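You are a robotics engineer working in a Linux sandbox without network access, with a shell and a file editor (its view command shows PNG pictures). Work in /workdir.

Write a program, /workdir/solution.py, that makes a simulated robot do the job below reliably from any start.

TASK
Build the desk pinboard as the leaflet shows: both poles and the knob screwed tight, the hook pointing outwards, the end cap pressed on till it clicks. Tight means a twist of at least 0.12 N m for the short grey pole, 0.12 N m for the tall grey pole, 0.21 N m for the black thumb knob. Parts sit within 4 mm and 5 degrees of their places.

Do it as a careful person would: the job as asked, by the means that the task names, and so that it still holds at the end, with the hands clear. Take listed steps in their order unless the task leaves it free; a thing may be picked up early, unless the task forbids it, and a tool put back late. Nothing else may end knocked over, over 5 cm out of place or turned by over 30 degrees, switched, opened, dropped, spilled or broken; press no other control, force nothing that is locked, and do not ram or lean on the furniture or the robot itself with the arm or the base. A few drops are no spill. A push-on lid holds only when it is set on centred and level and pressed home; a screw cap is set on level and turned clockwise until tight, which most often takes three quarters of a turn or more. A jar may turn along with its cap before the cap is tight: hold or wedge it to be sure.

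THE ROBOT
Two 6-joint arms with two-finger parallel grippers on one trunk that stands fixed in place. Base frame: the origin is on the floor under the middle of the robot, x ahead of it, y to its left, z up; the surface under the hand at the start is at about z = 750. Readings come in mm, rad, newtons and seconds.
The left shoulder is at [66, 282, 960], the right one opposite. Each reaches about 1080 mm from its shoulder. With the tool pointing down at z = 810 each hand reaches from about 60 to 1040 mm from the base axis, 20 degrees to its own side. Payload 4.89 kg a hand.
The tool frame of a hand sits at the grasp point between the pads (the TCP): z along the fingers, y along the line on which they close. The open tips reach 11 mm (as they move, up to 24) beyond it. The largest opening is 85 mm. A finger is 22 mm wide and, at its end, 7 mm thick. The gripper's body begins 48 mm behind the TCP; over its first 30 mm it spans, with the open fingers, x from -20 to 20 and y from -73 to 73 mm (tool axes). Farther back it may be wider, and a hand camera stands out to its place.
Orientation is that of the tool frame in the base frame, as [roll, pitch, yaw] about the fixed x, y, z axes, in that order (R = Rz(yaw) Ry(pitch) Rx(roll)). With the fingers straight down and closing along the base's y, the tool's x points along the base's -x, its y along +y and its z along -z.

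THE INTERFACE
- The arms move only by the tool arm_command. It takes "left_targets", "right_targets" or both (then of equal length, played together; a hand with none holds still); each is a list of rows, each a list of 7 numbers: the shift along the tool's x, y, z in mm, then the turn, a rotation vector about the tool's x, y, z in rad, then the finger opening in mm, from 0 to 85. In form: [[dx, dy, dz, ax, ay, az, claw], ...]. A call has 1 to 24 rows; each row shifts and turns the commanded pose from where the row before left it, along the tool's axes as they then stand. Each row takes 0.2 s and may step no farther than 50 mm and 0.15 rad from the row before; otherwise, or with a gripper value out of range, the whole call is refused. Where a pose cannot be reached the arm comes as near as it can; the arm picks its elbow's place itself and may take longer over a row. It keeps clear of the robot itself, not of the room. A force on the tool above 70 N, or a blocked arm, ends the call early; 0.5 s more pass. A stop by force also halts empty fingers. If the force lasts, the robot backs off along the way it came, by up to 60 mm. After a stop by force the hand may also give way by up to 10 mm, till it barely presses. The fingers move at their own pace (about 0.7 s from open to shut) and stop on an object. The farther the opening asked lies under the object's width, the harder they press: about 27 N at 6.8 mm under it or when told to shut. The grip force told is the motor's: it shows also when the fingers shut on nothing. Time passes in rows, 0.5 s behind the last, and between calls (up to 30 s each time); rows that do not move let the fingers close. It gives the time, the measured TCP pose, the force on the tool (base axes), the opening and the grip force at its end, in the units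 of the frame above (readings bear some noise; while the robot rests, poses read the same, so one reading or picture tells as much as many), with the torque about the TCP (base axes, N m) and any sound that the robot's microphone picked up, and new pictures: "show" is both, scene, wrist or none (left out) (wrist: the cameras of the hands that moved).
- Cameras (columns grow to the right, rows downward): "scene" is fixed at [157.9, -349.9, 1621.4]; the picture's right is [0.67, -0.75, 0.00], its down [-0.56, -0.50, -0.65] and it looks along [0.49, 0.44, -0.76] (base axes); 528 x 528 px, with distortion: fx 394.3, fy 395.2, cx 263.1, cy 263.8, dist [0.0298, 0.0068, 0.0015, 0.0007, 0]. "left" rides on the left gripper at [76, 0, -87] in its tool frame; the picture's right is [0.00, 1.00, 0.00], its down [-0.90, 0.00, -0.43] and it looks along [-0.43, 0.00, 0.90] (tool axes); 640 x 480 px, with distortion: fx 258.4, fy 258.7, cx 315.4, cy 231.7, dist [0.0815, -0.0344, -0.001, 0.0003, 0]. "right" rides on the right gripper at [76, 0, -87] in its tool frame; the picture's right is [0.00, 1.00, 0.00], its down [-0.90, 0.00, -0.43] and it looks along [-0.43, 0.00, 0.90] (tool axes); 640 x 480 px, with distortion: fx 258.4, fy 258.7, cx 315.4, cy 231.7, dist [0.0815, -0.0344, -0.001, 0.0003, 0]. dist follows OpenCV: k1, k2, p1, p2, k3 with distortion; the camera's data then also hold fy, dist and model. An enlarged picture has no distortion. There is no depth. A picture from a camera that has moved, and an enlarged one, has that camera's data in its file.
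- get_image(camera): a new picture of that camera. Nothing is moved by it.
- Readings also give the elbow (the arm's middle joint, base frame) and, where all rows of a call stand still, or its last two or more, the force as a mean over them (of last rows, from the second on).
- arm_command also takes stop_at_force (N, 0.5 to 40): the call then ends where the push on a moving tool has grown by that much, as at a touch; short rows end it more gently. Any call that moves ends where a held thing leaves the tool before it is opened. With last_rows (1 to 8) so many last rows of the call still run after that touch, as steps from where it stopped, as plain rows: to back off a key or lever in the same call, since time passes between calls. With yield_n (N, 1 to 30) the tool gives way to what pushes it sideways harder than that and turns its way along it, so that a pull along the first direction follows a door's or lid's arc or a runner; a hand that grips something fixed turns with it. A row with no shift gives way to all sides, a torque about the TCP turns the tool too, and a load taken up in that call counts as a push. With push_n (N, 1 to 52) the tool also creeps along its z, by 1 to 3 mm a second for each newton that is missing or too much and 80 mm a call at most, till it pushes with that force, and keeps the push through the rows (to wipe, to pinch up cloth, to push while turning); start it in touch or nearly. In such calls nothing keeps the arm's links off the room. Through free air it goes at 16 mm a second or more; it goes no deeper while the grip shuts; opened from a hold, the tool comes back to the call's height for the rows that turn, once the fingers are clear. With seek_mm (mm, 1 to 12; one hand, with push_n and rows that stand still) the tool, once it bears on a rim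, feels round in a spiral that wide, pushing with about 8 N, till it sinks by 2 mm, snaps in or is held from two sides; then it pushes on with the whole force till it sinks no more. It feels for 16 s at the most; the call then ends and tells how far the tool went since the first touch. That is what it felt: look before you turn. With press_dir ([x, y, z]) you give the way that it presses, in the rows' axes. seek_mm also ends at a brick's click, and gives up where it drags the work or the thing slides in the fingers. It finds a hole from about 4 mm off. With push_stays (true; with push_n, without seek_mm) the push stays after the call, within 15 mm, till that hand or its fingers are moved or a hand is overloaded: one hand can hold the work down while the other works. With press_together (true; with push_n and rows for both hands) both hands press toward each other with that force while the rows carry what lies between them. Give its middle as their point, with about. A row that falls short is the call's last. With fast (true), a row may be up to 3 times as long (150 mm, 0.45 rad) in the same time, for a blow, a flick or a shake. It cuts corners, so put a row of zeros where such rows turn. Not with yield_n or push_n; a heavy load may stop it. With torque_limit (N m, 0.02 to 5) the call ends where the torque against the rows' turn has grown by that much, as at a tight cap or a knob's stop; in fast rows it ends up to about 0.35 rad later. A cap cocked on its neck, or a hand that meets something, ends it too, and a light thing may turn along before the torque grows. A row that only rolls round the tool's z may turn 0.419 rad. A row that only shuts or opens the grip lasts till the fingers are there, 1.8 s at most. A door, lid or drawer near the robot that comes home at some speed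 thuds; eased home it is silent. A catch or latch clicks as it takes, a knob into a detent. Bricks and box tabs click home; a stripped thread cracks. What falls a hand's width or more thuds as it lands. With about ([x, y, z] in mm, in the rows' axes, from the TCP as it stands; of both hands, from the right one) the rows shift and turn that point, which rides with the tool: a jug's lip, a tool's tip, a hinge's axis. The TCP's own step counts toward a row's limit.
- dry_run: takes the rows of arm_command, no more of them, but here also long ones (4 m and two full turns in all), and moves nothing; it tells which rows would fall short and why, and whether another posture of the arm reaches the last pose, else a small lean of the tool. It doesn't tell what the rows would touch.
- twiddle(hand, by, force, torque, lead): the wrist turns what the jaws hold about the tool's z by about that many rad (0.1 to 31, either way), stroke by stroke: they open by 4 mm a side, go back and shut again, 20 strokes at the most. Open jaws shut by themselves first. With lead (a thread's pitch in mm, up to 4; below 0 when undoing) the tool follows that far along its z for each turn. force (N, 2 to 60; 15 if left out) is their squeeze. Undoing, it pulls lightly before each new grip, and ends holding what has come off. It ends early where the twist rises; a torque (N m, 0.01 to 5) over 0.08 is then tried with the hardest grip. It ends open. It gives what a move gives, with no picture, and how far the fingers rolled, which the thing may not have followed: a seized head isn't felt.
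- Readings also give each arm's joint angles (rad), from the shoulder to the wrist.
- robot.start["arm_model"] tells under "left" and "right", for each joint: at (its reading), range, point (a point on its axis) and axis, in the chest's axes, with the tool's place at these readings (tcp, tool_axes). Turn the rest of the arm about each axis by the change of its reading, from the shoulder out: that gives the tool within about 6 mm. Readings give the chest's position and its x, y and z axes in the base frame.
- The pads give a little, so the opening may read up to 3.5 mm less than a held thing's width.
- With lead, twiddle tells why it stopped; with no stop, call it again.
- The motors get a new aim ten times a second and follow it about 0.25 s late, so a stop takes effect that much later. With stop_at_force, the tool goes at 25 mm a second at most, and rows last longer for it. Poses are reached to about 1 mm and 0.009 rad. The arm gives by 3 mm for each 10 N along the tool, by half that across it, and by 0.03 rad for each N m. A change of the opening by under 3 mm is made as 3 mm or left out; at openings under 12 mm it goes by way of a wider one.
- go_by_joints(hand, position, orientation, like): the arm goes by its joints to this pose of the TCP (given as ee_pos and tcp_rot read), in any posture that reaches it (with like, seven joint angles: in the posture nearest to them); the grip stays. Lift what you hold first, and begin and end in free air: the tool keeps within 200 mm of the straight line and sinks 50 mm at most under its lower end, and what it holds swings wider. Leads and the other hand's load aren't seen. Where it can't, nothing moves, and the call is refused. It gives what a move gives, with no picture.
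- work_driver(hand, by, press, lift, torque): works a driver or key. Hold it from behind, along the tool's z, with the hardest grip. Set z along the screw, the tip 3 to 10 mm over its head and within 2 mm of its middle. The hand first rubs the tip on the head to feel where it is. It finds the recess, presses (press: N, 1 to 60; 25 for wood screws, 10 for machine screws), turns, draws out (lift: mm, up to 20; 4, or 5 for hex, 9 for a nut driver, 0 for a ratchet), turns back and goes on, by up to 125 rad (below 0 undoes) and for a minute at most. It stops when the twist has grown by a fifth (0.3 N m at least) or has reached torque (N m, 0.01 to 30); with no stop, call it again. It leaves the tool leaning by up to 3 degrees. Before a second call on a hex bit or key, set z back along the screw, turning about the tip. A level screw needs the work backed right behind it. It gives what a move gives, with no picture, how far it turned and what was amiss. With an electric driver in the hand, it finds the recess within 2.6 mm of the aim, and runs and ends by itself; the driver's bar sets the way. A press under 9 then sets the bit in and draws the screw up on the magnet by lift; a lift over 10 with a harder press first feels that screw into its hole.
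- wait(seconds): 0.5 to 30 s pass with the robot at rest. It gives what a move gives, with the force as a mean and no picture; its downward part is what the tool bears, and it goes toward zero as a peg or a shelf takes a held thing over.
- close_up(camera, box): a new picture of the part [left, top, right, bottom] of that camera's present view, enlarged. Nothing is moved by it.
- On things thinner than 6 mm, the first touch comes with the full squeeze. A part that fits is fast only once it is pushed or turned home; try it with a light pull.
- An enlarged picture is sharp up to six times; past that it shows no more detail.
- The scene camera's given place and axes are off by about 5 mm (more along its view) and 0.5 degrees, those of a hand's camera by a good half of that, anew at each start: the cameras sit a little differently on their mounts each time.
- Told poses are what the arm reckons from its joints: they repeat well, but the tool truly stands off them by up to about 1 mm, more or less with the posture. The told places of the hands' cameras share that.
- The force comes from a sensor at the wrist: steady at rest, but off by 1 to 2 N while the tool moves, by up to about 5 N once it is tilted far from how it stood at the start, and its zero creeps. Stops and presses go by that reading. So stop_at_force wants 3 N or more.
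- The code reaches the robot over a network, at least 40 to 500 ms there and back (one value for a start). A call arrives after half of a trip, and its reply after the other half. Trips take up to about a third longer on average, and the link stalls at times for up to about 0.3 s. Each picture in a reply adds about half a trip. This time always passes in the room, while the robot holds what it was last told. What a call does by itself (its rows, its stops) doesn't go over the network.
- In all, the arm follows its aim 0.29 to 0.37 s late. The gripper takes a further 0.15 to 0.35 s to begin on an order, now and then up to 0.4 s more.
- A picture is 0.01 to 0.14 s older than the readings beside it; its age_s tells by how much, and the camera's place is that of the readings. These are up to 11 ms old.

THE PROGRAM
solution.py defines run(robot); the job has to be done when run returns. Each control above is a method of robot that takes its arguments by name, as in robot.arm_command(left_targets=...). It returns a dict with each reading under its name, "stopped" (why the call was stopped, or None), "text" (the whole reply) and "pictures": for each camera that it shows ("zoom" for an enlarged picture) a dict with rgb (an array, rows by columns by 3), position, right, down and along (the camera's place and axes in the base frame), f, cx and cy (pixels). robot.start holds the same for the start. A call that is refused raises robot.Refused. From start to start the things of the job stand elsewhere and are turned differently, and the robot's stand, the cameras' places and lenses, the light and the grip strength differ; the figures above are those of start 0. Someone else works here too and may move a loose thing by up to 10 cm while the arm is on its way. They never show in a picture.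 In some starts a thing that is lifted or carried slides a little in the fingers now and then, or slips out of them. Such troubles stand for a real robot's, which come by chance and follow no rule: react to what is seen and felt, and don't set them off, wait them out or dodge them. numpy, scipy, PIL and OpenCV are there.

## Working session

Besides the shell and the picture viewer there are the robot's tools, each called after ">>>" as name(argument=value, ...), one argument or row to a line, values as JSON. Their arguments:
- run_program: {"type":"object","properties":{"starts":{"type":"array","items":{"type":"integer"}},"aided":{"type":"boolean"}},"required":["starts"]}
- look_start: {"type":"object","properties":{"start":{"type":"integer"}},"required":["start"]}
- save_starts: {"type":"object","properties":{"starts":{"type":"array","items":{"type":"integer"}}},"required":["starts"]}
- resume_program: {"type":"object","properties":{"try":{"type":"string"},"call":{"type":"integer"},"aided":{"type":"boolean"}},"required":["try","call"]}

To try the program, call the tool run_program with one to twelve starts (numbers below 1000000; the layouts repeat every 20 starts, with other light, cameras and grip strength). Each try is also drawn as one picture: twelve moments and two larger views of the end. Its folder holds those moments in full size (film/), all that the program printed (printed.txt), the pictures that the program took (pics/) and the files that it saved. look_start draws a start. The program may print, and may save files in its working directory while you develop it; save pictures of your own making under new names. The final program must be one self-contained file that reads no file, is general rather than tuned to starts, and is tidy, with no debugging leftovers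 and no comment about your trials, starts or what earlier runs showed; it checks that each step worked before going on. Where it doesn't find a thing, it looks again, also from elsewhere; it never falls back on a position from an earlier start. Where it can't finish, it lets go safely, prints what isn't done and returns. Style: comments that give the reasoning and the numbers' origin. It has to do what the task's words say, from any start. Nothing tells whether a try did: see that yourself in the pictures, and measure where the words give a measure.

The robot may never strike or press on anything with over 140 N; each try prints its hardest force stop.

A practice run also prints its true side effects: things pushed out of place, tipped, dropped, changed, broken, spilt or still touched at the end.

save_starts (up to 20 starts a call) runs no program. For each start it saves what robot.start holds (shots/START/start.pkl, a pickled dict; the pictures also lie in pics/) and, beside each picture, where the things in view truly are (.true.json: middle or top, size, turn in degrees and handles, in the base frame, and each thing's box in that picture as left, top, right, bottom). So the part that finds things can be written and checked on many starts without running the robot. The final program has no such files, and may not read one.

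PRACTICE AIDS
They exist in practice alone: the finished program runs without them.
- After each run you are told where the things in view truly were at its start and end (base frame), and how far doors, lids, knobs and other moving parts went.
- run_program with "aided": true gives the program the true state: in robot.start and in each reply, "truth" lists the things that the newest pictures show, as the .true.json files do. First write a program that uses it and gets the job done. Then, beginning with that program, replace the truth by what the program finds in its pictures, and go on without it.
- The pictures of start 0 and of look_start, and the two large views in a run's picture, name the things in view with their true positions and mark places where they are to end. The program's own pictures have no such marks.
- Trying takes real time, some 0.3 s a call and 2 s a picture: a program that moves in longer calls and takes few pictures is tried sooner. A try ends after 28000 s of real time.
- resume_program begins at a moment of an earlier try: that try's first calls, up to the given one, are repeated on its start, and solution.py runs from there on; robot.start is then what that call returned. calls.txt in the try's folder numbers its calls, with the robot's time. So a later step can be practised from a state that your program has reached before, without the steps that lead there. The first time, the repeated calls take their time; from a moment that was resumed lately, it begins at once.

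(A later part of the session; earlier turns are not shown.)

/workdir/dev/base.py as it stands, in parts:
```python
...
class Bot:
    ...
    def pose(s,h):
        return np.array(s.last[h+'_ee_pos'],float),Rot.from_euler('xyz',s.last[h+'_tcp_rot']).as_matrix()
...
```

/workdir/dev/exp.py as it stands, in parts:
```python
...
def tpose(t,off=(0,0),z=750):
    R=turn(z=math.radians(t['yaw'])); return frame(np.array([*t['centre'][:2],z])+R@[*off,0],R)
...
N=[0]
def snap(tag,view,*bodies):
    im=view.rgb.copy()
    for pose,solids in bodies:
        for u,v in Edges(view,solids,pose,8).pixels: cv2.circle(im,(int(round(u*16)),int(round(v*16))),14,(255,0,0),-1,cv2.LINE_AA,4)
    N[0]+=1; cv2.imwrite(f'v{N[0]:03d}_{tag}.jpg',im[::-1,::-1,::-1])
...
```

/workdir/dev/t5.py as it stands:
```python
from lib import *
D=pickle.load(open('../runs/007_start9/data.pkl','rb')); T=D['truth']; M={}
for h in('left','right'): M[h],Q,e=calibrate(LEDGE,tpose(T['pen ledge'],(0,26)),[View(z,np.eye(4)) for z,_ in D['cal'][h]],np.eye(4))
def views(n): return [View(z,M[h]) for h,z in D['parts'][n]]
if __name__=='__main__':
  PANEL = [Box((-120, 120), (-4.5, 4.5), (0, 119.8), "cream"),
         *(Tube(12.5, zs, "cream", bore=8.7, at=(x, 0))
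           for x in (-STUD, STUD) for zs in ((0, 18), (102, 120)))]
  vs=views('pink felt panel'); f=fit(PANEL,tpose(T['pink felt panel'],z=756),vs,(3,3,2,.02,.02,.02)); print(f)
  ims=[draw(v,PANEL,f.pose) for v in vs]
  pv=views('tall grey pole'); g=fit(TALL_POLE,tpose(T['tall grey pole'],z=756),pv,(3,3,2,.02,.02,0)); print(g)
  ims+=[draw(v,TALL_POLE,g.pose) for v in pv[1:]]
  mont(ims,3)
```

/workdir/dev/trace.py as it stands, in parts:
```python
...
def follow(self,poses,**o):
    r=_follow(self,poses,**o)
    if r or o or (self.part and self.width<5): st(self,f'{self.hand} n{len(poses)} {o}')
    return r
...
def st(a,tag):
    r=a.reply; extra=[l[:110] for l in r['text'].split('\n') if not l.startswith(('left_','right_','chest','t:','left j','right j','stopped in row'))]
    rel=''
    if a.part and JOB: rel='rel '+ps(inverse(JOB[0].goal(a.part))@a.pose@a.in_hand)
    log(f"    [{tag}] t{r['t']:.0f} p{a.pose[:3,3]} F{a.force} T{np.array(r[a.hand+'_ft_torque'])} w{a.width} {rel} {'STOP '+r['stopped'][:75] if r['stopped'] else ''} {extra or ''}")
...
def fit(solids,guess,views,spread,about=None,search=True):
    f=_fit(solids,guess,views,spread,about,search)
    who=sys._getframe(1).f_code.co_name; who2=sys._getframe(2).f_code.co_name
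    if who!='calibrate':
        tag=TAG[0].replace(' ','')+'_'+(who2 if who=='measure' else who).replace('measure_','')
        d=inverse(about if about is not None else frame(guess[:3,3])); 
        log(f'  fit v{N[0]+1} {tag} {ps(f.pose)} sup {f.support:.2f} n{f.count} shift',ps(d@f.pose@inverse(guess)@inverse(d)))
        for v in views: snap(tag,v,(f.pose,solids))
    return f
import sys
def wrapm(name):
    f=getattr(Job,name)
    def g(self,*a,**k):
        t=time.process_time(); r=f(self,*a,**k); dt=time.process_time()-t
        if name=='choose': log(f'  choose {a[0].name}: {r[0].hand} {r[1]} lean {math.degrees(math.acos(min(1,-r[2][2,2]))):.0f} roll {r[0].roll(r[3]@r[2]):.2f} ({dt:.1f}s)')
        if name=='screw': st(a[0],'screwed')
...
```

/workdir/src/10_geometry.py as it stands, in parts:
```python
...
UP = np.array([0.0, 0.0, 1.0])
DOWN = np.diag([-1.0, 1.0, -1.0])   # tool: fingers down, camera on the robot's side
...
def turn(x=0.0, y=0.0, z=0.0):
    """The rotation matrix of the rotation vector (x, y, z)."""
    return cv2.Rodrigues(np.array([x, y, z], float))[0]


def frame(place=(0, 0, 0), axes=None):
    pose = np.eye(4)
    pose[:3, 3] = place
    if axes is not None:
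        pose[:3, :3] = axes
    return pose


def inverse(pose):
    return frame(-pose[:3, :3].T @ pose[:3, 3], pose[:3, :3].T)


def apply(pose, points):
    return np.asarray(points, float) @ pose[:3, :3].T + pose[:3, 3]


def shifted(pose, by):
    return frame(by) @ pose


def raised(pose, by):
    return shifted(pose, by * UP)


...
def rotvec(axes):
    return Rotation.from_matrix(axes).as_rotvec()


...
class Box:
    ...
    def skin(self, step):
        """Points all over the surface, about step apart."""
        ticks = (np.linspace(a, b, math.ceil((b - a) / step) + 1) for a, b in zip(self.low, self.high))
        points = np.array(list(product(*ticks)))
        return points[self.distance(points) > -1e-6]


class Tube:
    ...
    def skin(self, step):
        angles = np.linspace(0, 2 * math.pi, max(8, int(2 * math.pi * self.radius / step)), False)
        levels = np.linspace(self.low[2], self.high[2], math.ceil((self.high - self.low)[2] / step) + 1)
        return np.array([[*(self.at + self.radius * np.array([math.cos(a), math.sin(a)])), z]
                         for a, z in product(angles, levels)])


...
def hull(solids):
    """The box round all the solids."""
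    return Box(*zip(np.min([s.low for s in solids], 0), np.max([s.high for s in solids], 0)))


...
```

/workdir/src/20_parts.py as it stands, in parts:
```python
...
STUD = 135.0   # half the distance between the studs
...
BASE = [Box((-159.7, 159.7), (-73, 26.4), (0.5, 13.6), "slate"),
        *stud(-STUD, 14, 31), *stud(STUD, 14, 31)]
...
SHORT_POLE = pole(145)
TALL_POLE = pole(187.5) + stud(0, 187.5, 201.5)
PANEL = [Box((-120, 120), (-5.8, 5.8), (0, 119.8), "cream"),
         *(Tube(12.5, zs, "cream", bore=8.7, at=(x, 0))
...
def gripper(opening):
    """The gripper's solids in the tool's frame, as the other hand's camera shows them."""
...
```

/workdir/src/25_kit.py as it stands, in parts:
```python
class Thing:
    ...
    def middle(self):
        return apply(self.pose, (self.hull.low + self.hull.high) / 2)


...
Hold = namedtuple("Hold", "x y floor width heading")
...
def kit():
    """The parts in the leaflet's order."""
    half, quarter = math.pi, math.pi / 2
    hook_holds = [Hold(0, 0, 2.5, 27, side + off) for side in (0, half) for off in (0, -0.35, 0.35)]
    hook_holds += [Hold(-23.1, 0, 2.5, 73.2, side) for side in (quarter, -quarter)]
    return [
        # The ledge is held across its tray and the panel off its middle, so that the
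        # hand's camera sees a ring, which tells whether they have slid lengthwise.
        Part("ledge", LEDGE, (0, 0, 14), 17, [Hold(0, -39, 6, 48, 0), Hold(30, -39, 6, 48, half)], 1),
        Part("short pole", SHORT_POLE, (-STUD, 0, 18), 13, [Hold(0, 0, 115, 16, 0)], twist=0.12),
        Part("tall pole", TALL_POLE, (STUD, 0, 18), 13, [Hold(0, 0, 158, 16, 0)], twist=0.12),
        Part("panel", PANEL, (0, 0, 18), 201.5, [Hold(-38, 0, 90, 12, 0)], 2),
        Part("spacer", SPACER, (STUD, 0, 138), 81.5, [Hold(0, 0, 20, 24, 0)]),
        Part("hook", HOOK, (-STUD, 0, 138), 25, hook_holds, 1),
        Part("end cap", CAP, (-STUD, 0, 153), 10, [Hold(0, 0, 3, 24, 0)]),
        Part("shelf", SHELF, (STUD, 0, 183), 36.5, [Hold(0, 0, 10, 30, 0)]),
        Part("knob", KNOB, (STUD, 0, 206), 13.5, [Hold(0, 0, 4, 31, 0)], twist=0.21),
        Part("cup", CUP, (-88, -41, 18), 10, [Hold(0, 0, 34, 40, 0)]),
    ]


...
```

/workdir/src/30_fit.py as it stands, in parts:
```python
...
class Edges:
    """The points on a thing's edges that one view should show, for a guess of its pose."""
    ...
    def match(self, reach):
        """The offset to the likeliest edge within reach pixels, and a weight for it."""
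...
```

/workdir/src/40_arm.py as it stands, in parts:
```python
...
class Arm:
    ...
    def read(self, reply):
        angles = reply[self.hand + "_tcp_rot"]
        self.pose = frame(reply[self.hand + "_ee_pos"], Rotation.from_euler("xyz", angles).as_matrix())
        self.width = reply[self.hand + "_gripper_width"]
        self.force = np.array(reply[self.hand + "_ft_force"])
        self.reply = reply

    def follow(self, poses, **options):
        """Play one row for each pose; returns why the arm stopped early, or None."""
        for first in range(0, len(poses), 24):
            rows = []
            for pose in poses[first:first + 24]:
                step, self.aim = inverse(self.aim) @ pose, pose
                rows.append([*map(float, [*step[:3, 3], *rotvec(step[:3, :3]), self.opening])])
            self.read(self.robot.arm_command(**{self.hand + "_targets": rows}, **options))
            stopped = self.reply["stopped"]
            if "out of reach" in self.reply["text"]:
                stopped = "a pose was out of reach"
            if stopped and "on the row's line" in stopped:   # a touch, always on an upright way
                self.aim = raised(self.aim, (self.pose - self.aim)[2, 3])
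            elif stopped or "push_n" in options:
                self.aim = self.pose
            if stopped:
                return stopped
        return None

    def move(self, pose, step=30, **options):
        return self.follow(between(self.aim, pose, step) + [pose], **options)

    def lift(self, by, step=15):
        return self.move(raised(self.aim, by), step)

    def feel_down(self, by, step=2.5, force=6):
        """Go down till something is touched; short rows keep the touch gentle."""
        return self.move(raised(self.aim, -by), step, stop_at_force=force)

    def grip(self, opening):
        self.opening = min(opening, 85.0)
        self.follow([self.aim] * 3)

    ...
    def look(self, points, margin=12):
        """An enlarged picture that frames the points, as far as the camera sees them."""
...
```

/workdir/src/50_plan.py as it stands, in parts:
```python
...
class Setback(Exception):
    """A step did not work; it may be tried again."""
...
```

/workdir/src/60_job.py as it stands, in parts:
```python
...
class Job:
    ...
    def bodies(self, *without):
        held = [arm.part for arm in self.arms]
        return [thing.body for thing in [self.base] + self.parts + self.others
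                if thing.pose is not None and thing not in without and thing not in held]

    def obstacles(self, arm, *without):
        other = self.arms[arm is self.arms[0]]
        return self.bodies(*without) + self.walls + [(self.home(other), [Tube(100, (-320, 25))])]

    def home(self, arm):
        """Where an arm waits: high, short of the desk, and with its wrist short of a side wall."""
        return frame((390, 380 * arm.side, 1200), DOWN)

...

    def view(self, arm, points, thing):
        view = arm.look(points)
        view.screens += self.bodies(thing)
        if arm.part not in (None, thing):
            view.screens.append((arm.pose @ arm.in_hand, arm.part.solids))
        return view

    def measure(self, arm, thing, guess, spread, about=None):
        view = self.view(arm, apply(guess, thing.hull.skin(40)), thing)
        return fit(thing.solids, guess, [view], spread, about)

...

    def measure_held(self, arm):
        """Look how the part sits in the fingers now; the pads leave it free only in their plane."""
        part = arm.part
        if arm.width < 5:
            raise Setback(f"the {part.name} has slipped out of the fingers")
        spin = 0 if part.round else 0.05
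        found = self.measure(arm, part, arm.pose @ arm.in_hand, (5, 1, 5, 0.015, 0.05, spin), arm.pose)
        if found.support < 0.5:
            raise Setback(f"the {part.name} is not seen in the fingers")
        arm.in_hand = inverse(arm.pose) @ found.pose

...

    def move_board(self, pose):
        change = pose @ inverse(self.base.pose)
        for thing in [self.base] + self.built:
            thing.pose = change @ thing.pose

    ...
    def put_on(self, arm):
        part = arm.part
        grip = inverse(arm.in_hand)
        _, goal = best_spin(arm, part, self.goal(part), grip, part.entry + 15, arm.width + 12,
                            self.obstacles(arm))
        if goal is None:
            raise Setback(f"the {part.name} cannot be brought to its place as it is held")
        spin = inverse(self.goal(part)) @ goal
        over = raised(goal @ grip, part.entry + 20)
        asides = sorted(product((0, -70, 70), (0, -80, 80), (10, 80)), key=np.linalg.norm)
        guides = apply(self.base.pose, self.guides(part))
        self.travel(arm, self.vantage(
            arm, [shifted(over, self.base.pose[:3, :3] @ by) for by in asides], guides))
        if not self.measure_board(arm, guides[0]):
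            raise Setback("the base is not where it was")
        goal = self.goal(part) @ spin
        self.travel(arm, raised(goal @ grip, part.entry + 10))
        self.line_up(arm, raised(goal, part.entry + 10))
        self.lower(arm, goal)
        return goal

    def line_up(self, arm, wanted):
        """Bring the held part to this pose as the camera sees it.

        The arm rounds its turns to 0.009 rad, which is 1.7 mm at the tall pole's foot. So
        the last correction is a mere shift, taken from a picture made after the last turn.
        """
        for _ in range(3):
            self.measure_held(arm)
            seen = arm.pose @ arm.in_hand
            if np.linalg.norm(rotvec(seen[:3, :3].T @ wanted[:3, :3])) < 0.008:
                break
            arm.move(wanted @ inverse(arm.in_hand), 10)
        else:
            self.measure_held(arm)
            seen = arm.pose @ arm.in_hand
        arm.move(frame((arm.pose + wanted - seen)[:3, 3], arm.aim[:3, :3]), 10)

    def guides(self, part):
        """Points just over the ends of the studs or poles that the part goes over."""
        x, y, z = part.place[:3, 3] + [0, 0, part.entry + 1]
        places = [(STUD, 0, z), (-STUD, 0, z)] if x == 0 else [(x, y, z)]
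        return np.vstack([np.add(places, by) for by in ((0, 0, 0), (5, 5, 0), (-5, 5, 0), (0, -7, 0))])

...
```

View /workdir/pics/a.png

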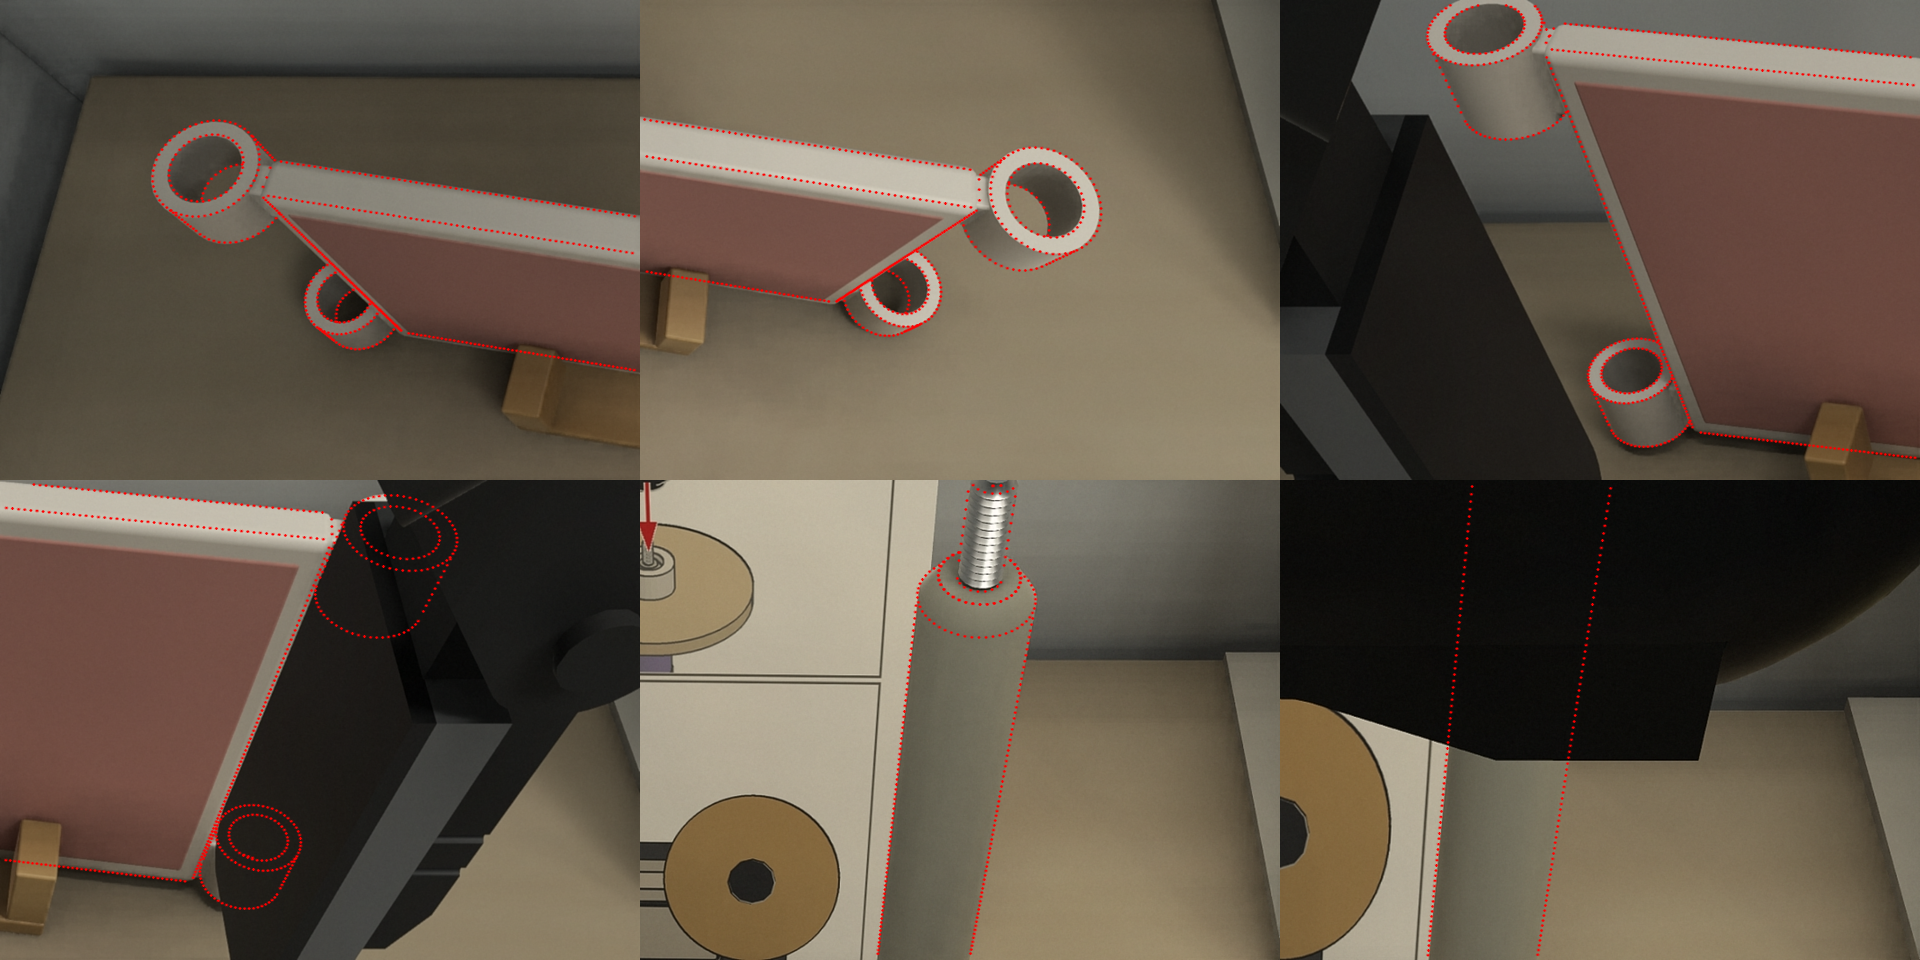

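```bash
cd /workdir/dev && cat > t6.py <<'EOF'
from t5 import *
P0=[Box((-120, 120), (-4.5, 4.5), (0, 119.8), "cream"),*(Tube(12.5, zs, "cream", bore=8.7, at=(x, 0)) for x in (-STUD, STUD) for zs in ((0, 18), (102, 120)))]
vs=views('pink felt panel'); f=fit(P0,tpose(T['pink felt panel'],z=756),vs[:3],(3,3,2,.02,.02,.02))
def off(S,sel,vs,pose):
    out=[]
    for v in vs:
        e=Edges(v,S,pose); k=sel(e.local)
        if k.sum()<5: continue
        o,w=e.match(3*e.scale); out.append((k.sum(),np.median(o[k]/e.scale).round(2),w[k].mean().round(2)))
    return out
for hx in (111,112,113,114,115):
    S=[Box((-hx,hx),(-4.6,4.6),(120-hx,hx))]
    print(hx,fit(S,f.pose,vs[:3],(0,0,1e-3,0,0,0),search=False).support)
pv=views('tall grey pole'); 
for r in (7.8,7.9,8,8.1):
  for rs in (2.7,2.85,3):
    S=[Tube(r,(32,184.5)),Tube(rs,(187.5,201))]
    print(r,rs,fit(S,tpose(T['tall grey pole'],z=756),pv[:2],(3,3,2,.02,.02,0)).support)
EOF
python3 t6.py
cd .. && python3 - <<'EOF'
p='/workdir/src/20_parts.py'; s=open(p).read()
s=s.replace('''PANEL = [Box((-120, 120), (-5.8, 5.8), (0, 119.8), "cream"),''','''PANEL = [Box((-120, 120), (-4.5, 4.5), (0, 119.8), "cream"),
         Box((-113, 113), (-4.6, 4.6), (7, 113), "pink"),''')
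open(p,'w').write(s)
p='/workdir/src/25_kit.py'; s=open(p).read()
s=s.replace("Hold(-38, 0, 90, 12, 0)","Hold(-38, 0, 90, 9, 0)")
open(p,'w').write(s)
p='/workdir/src/40_arm.py'; s=open(p).read()
a=s.index('            stopped = self.reply["stopped"]'); b=s.index('    def move(')
s=s[:a]+'''            stopped = self.reply["stopped"]
            miss = self.pose[:3, 3] - self.aim[:3, 3]
            if stopped and "on the row's line" in stopped:   # a touch, always on an upright way
                self.aim = raised(self.aim, miss[2])
            elif stopped or "push_n" in options:
                self.aim = self.pose
            elif np.linalg.norm(miss) > 8:
                self.aim, stopped = self.pose, "it fell short"
            elif not options:
                self.resync(miss)
            if stopped:
                return stopped
        return None

    def resync(self, miss):
        """Keep self.aim on the robot's own aim, from which the rows count.

        The arm stands up to 0.45 mm (each way) and 0.005 rad off its aim; more is drift.
        """
        self.aim = shifted(self.aim, miss * (1 if np.linalg.norm(miss) > 1 else 0.2))
        if np.linalg.norm(rotvec(self.aim[:3, :3].T @ self.pose[:3, :3])) > 0.011:
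            self.aim = frame(self.aim[:3, 3], self.pose[:3, :3])

'''+s[b:]
open(p,'w').write(s)

p='/workdir/src/60_job.py'; s=open(p).read()
s=s.replace('''        other = self.arms[arm is self.arms[0]]
        return self.bodies(*without) + self.walls + [(self.home(other), [Tube(100, (-320, 25))])]
''','''        waiting = self.home(self.other(arm)), [Tube(100, (-320, 25))]
        return self.bodies(*without) + self.walls + [waiting]

    def other(self, arm):
        return self.arms[arm is self.arms[0]]
''')
s=s.replace('''        """Where an arm waits: high, short of the desk, and with its wrist short of a side wall."""
        return frame((390, 380 * arm.side, 1200), DOWN)''','''        """Where an arm waits: high, short of the desk, with its camera on the desk's middle."""
        return frame((400, 370 * arm.side, 1200), turn(z=-0.85 * arm.side) @ turn(y=-0.45) @ DOWN)''')
a=s.index('    def view('); b=s.index('    def measure(')
s=s[:a]+'''    def view(self, arm, points, *subjects):
        """A picture of the points, in which all but the subjects may hide something."""
        view = arm.look(points)
        other = self.other(arm)
        view.screens += self.bodies(*subjects) + [(other.pose, gripper(other.width))]
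        view.screens += [(a.pose @ a.in_hand, a.part.solids) for a in self.arms
                         if a.part and a.part not in subjects]
        return view

'''+s[b:]
a=s.index('    def measure_held('); b=s.index('    def move_board(')
s=s[:a]+'''    def measure_held(self, arm, witness=None):
        """Look how the part sits in the fingers now; the pads leave it free only in their plane.

        The hand's own camera can hardly tell a shift along its line of sight. witness: the
        correction that brings the other hand's camera into this arm's frame, to add its view.
        """
        part, guess = arm.part, arm.pose @ arm.in_hand
        if arm.width < 5:
            raise Setback(f"the {part.name} has slipped out of the fingers")
        points = apply(guess, Box(*zip(part.hull.low - 6, part.hull.high + 6)).skin(40))
        views = [self.view(arm, points, part)]
        if witness is not None:
            views.append(self.view(self.other(arm), points, part))
            views[1].pose = witness @ views[1].pose
        spin = 0 if part.round else 0.03
        found = fit(part.solids, guess, views, (4, 0.7, 4, 0.01, 0.04, spin), arm.pose)
        if found.support < 0.5:
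            raise Setback(f"the {part.name} is not seen in the fingers")
        if witness is not None:
            arm.in_hand = inverse(arm.pose) @ found.pose

    def see_board(self, arm, near):
        """Where this arm's camera sees the base and its poles, most closely round `near`."""
        poles = [part for part in self.built if part.solids in (SHORT_POLE, TALL_POLE)]
        solids = BASE + [Tube(s.radius, (s.low[2] + 18, s.high[2] + 18), at=part.place[:2, 3])
                         for part in poles for s in part.solids]
        views = [self.view(arm, points, self.base, *poles) for points in
                 (apply(self.base.pose, self.base.hull.skin(40)), near + Box(*[(-30, 30)] * 3).skin(60))]
        return fit(solids, self.base.pose, views, (3, 3, 0.7, 0, 0, 0.012))

    def measure_board(self, arm, near):
        found = self.see_board(arm, near)
        if found.support < 0.5:
            return False
        self.move_board(found.pose)
        return True

'''+s[b:]
s=s.replace('''        self.line_up(arm, raised(goal, part.entry + 10))
''','''        self.line_up(arm, raised(goal, part.entry + 10))
''')
a=s.index('        for _ in range(3):\n            self.measure_held(arm)'); b=s.index('    def guides(')
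s=s[:a]+'''        witness = self.base.pose @ inverse(self.see_board(self.other(arm), wanted[:3, 3] - 15 * UP).pose)
        for last in (False, False, True):
            self.measure_held(arm, witness)
            seen = arm.pose @ arm.in_hand
            if last or np.linalg.norm(rotvec(seen[:3, :3].T @ wanted[:3, :3])) < 0.01:
                break
            arm.move(wanted @ inverse(arm.in_hand), 10)
        arm.move(frame((arm.pose + wanted - seen)[:3, 3], arm.aim[:3, :3]), 10)

'''+s[b:]
open(p,'w').write(s)
p='/workdir/dev/trace.py'; s=open(p).read()
s=s.replace("    if r or o or (self.part and self.width<5): st(self,f'{self.hand} n{len(poses)} {o}')",
"    miss=np.linalg.norm((self.pose-poses[-1])[:3,3])\n    if r or 'push_n' in o or (o and self.part) or (self.part and self.width<5) or miss>1.5 or 'sound' in self.reply['text']: st(self,f'{self.hand} n{len(poses)} {o} miss{miss:.1f}')")
s=s.replace("        for v in views: snap(tag,v,(f.pose,solids))","        dump(tag,solids,guess,views,spread,about,f)\n        for v in views: snap(tag,v,(f.pose,solids))")
s=s.replace("import sys\n","""import sys
def ser(solids): return [(type(s).__name__,s.__dict__) for s in solids]
def dump(tag,solids,guess,views,spread,about,f):
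    vs=[dict(png=cv2.imencode('.png',v.rgb)[1],f=v.f,centre=v.centre,told=v.told,pose=v.pose,screens=[(p,ser(s)) for p,s in v.screens]) for v in views]
    pickle.dump(dict(solids=ser(solids),guess=guess,views=vs,spread=spread,about=about,fit=tuple(f)),open(f'f{N[0]+1:03d}_{tag}.pkl','wb'))
""")
open(p,'w').write(s)
EOF
./build.sh dev/exp.py dev/trace.py dev/aid.py; df -h /workdir | tail -1; du -sh runs
```

```text
111 0.065211809992431
112 0.19378716773582028
113 0.1845748461956144
114 0.1740917844317305
115 0.22919107083659468
7.8 2.7 0.7380007577251614
7.8 2.85 0.7390516573467999
7.8 3 0.7834274758143926
7.9 2.7 0.7983407365020755
7.9 2.85 0.7997274321226222
7.9 3 0.8076538301966554
8 2.7 0.7904568011782713
8 2.85 0.8059621107778293
8 3 0.8020642178389258
8.1 2.7 0.7747868064038245
8.1 2.85 0.8045156948884845
8.1 3 0.7994494018422479
/dev/vda        252G  1.9G   80G   3% /
432M	runs
```

```bash
cd /workdir && ls . src dev runs && wc -l src/*.py dev/*.py
```

```text
.:
build.sh
dev
pics
runs
shots
solution.py
src
start0
tab.py

dev:
aid.py
base.py
col.py
dims.py
e1.py
e2.py
e3.py
exp.py
lg.sh
lib.py
m.py
mont.py
rect.py
show.py
t1.py
t2.py
t3.py
t4.py
t5.py
t6.py
trace.py

runs:
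002_start12
003_start12
004_start12
005_start0
005_start1
005_start2
005_start3
005_start4
005_start5
005_start6
005_start7
005_start8
005_start9
006_start12
007_start9
008_start9
009_start9
010_start13
010_start8
010_start9
011_start9
012_start0
012_start13
012_start4
012_start9

src:
10_geometry.py
20_parts.py
25_kit.py
30_fit.py
40_arm.py
50_plan.py
60_job.py
  196 src/10_geometry.py
   75 src/20_parts.py
   67 src/25_kit.py
  214 src/30_fit.py
  144 src/40_arm.py
  123 src/50_plan.py
  313 src/60_job.py
   42 dev/aid.py
   61 dev/base.py
   38 dev/col.py
   50 dev/dims.py
   59 dev/e1.py
   13 dev/e2.py
   13 dev/e3.py
   35 dev/exp.py
   11 dev/lib.py
    9 dev/m.py
   14 dev/mont.py
   13 dev/rect.py
    8 dev/show.py
   10 dev/t1.py
   12 dev/t2.py
   12 dev/t3.py
   24 dev/t4.py
   13 dev/t5.py
   18 dev/t6.py
   48 dev/trace.py
 1635 total
```

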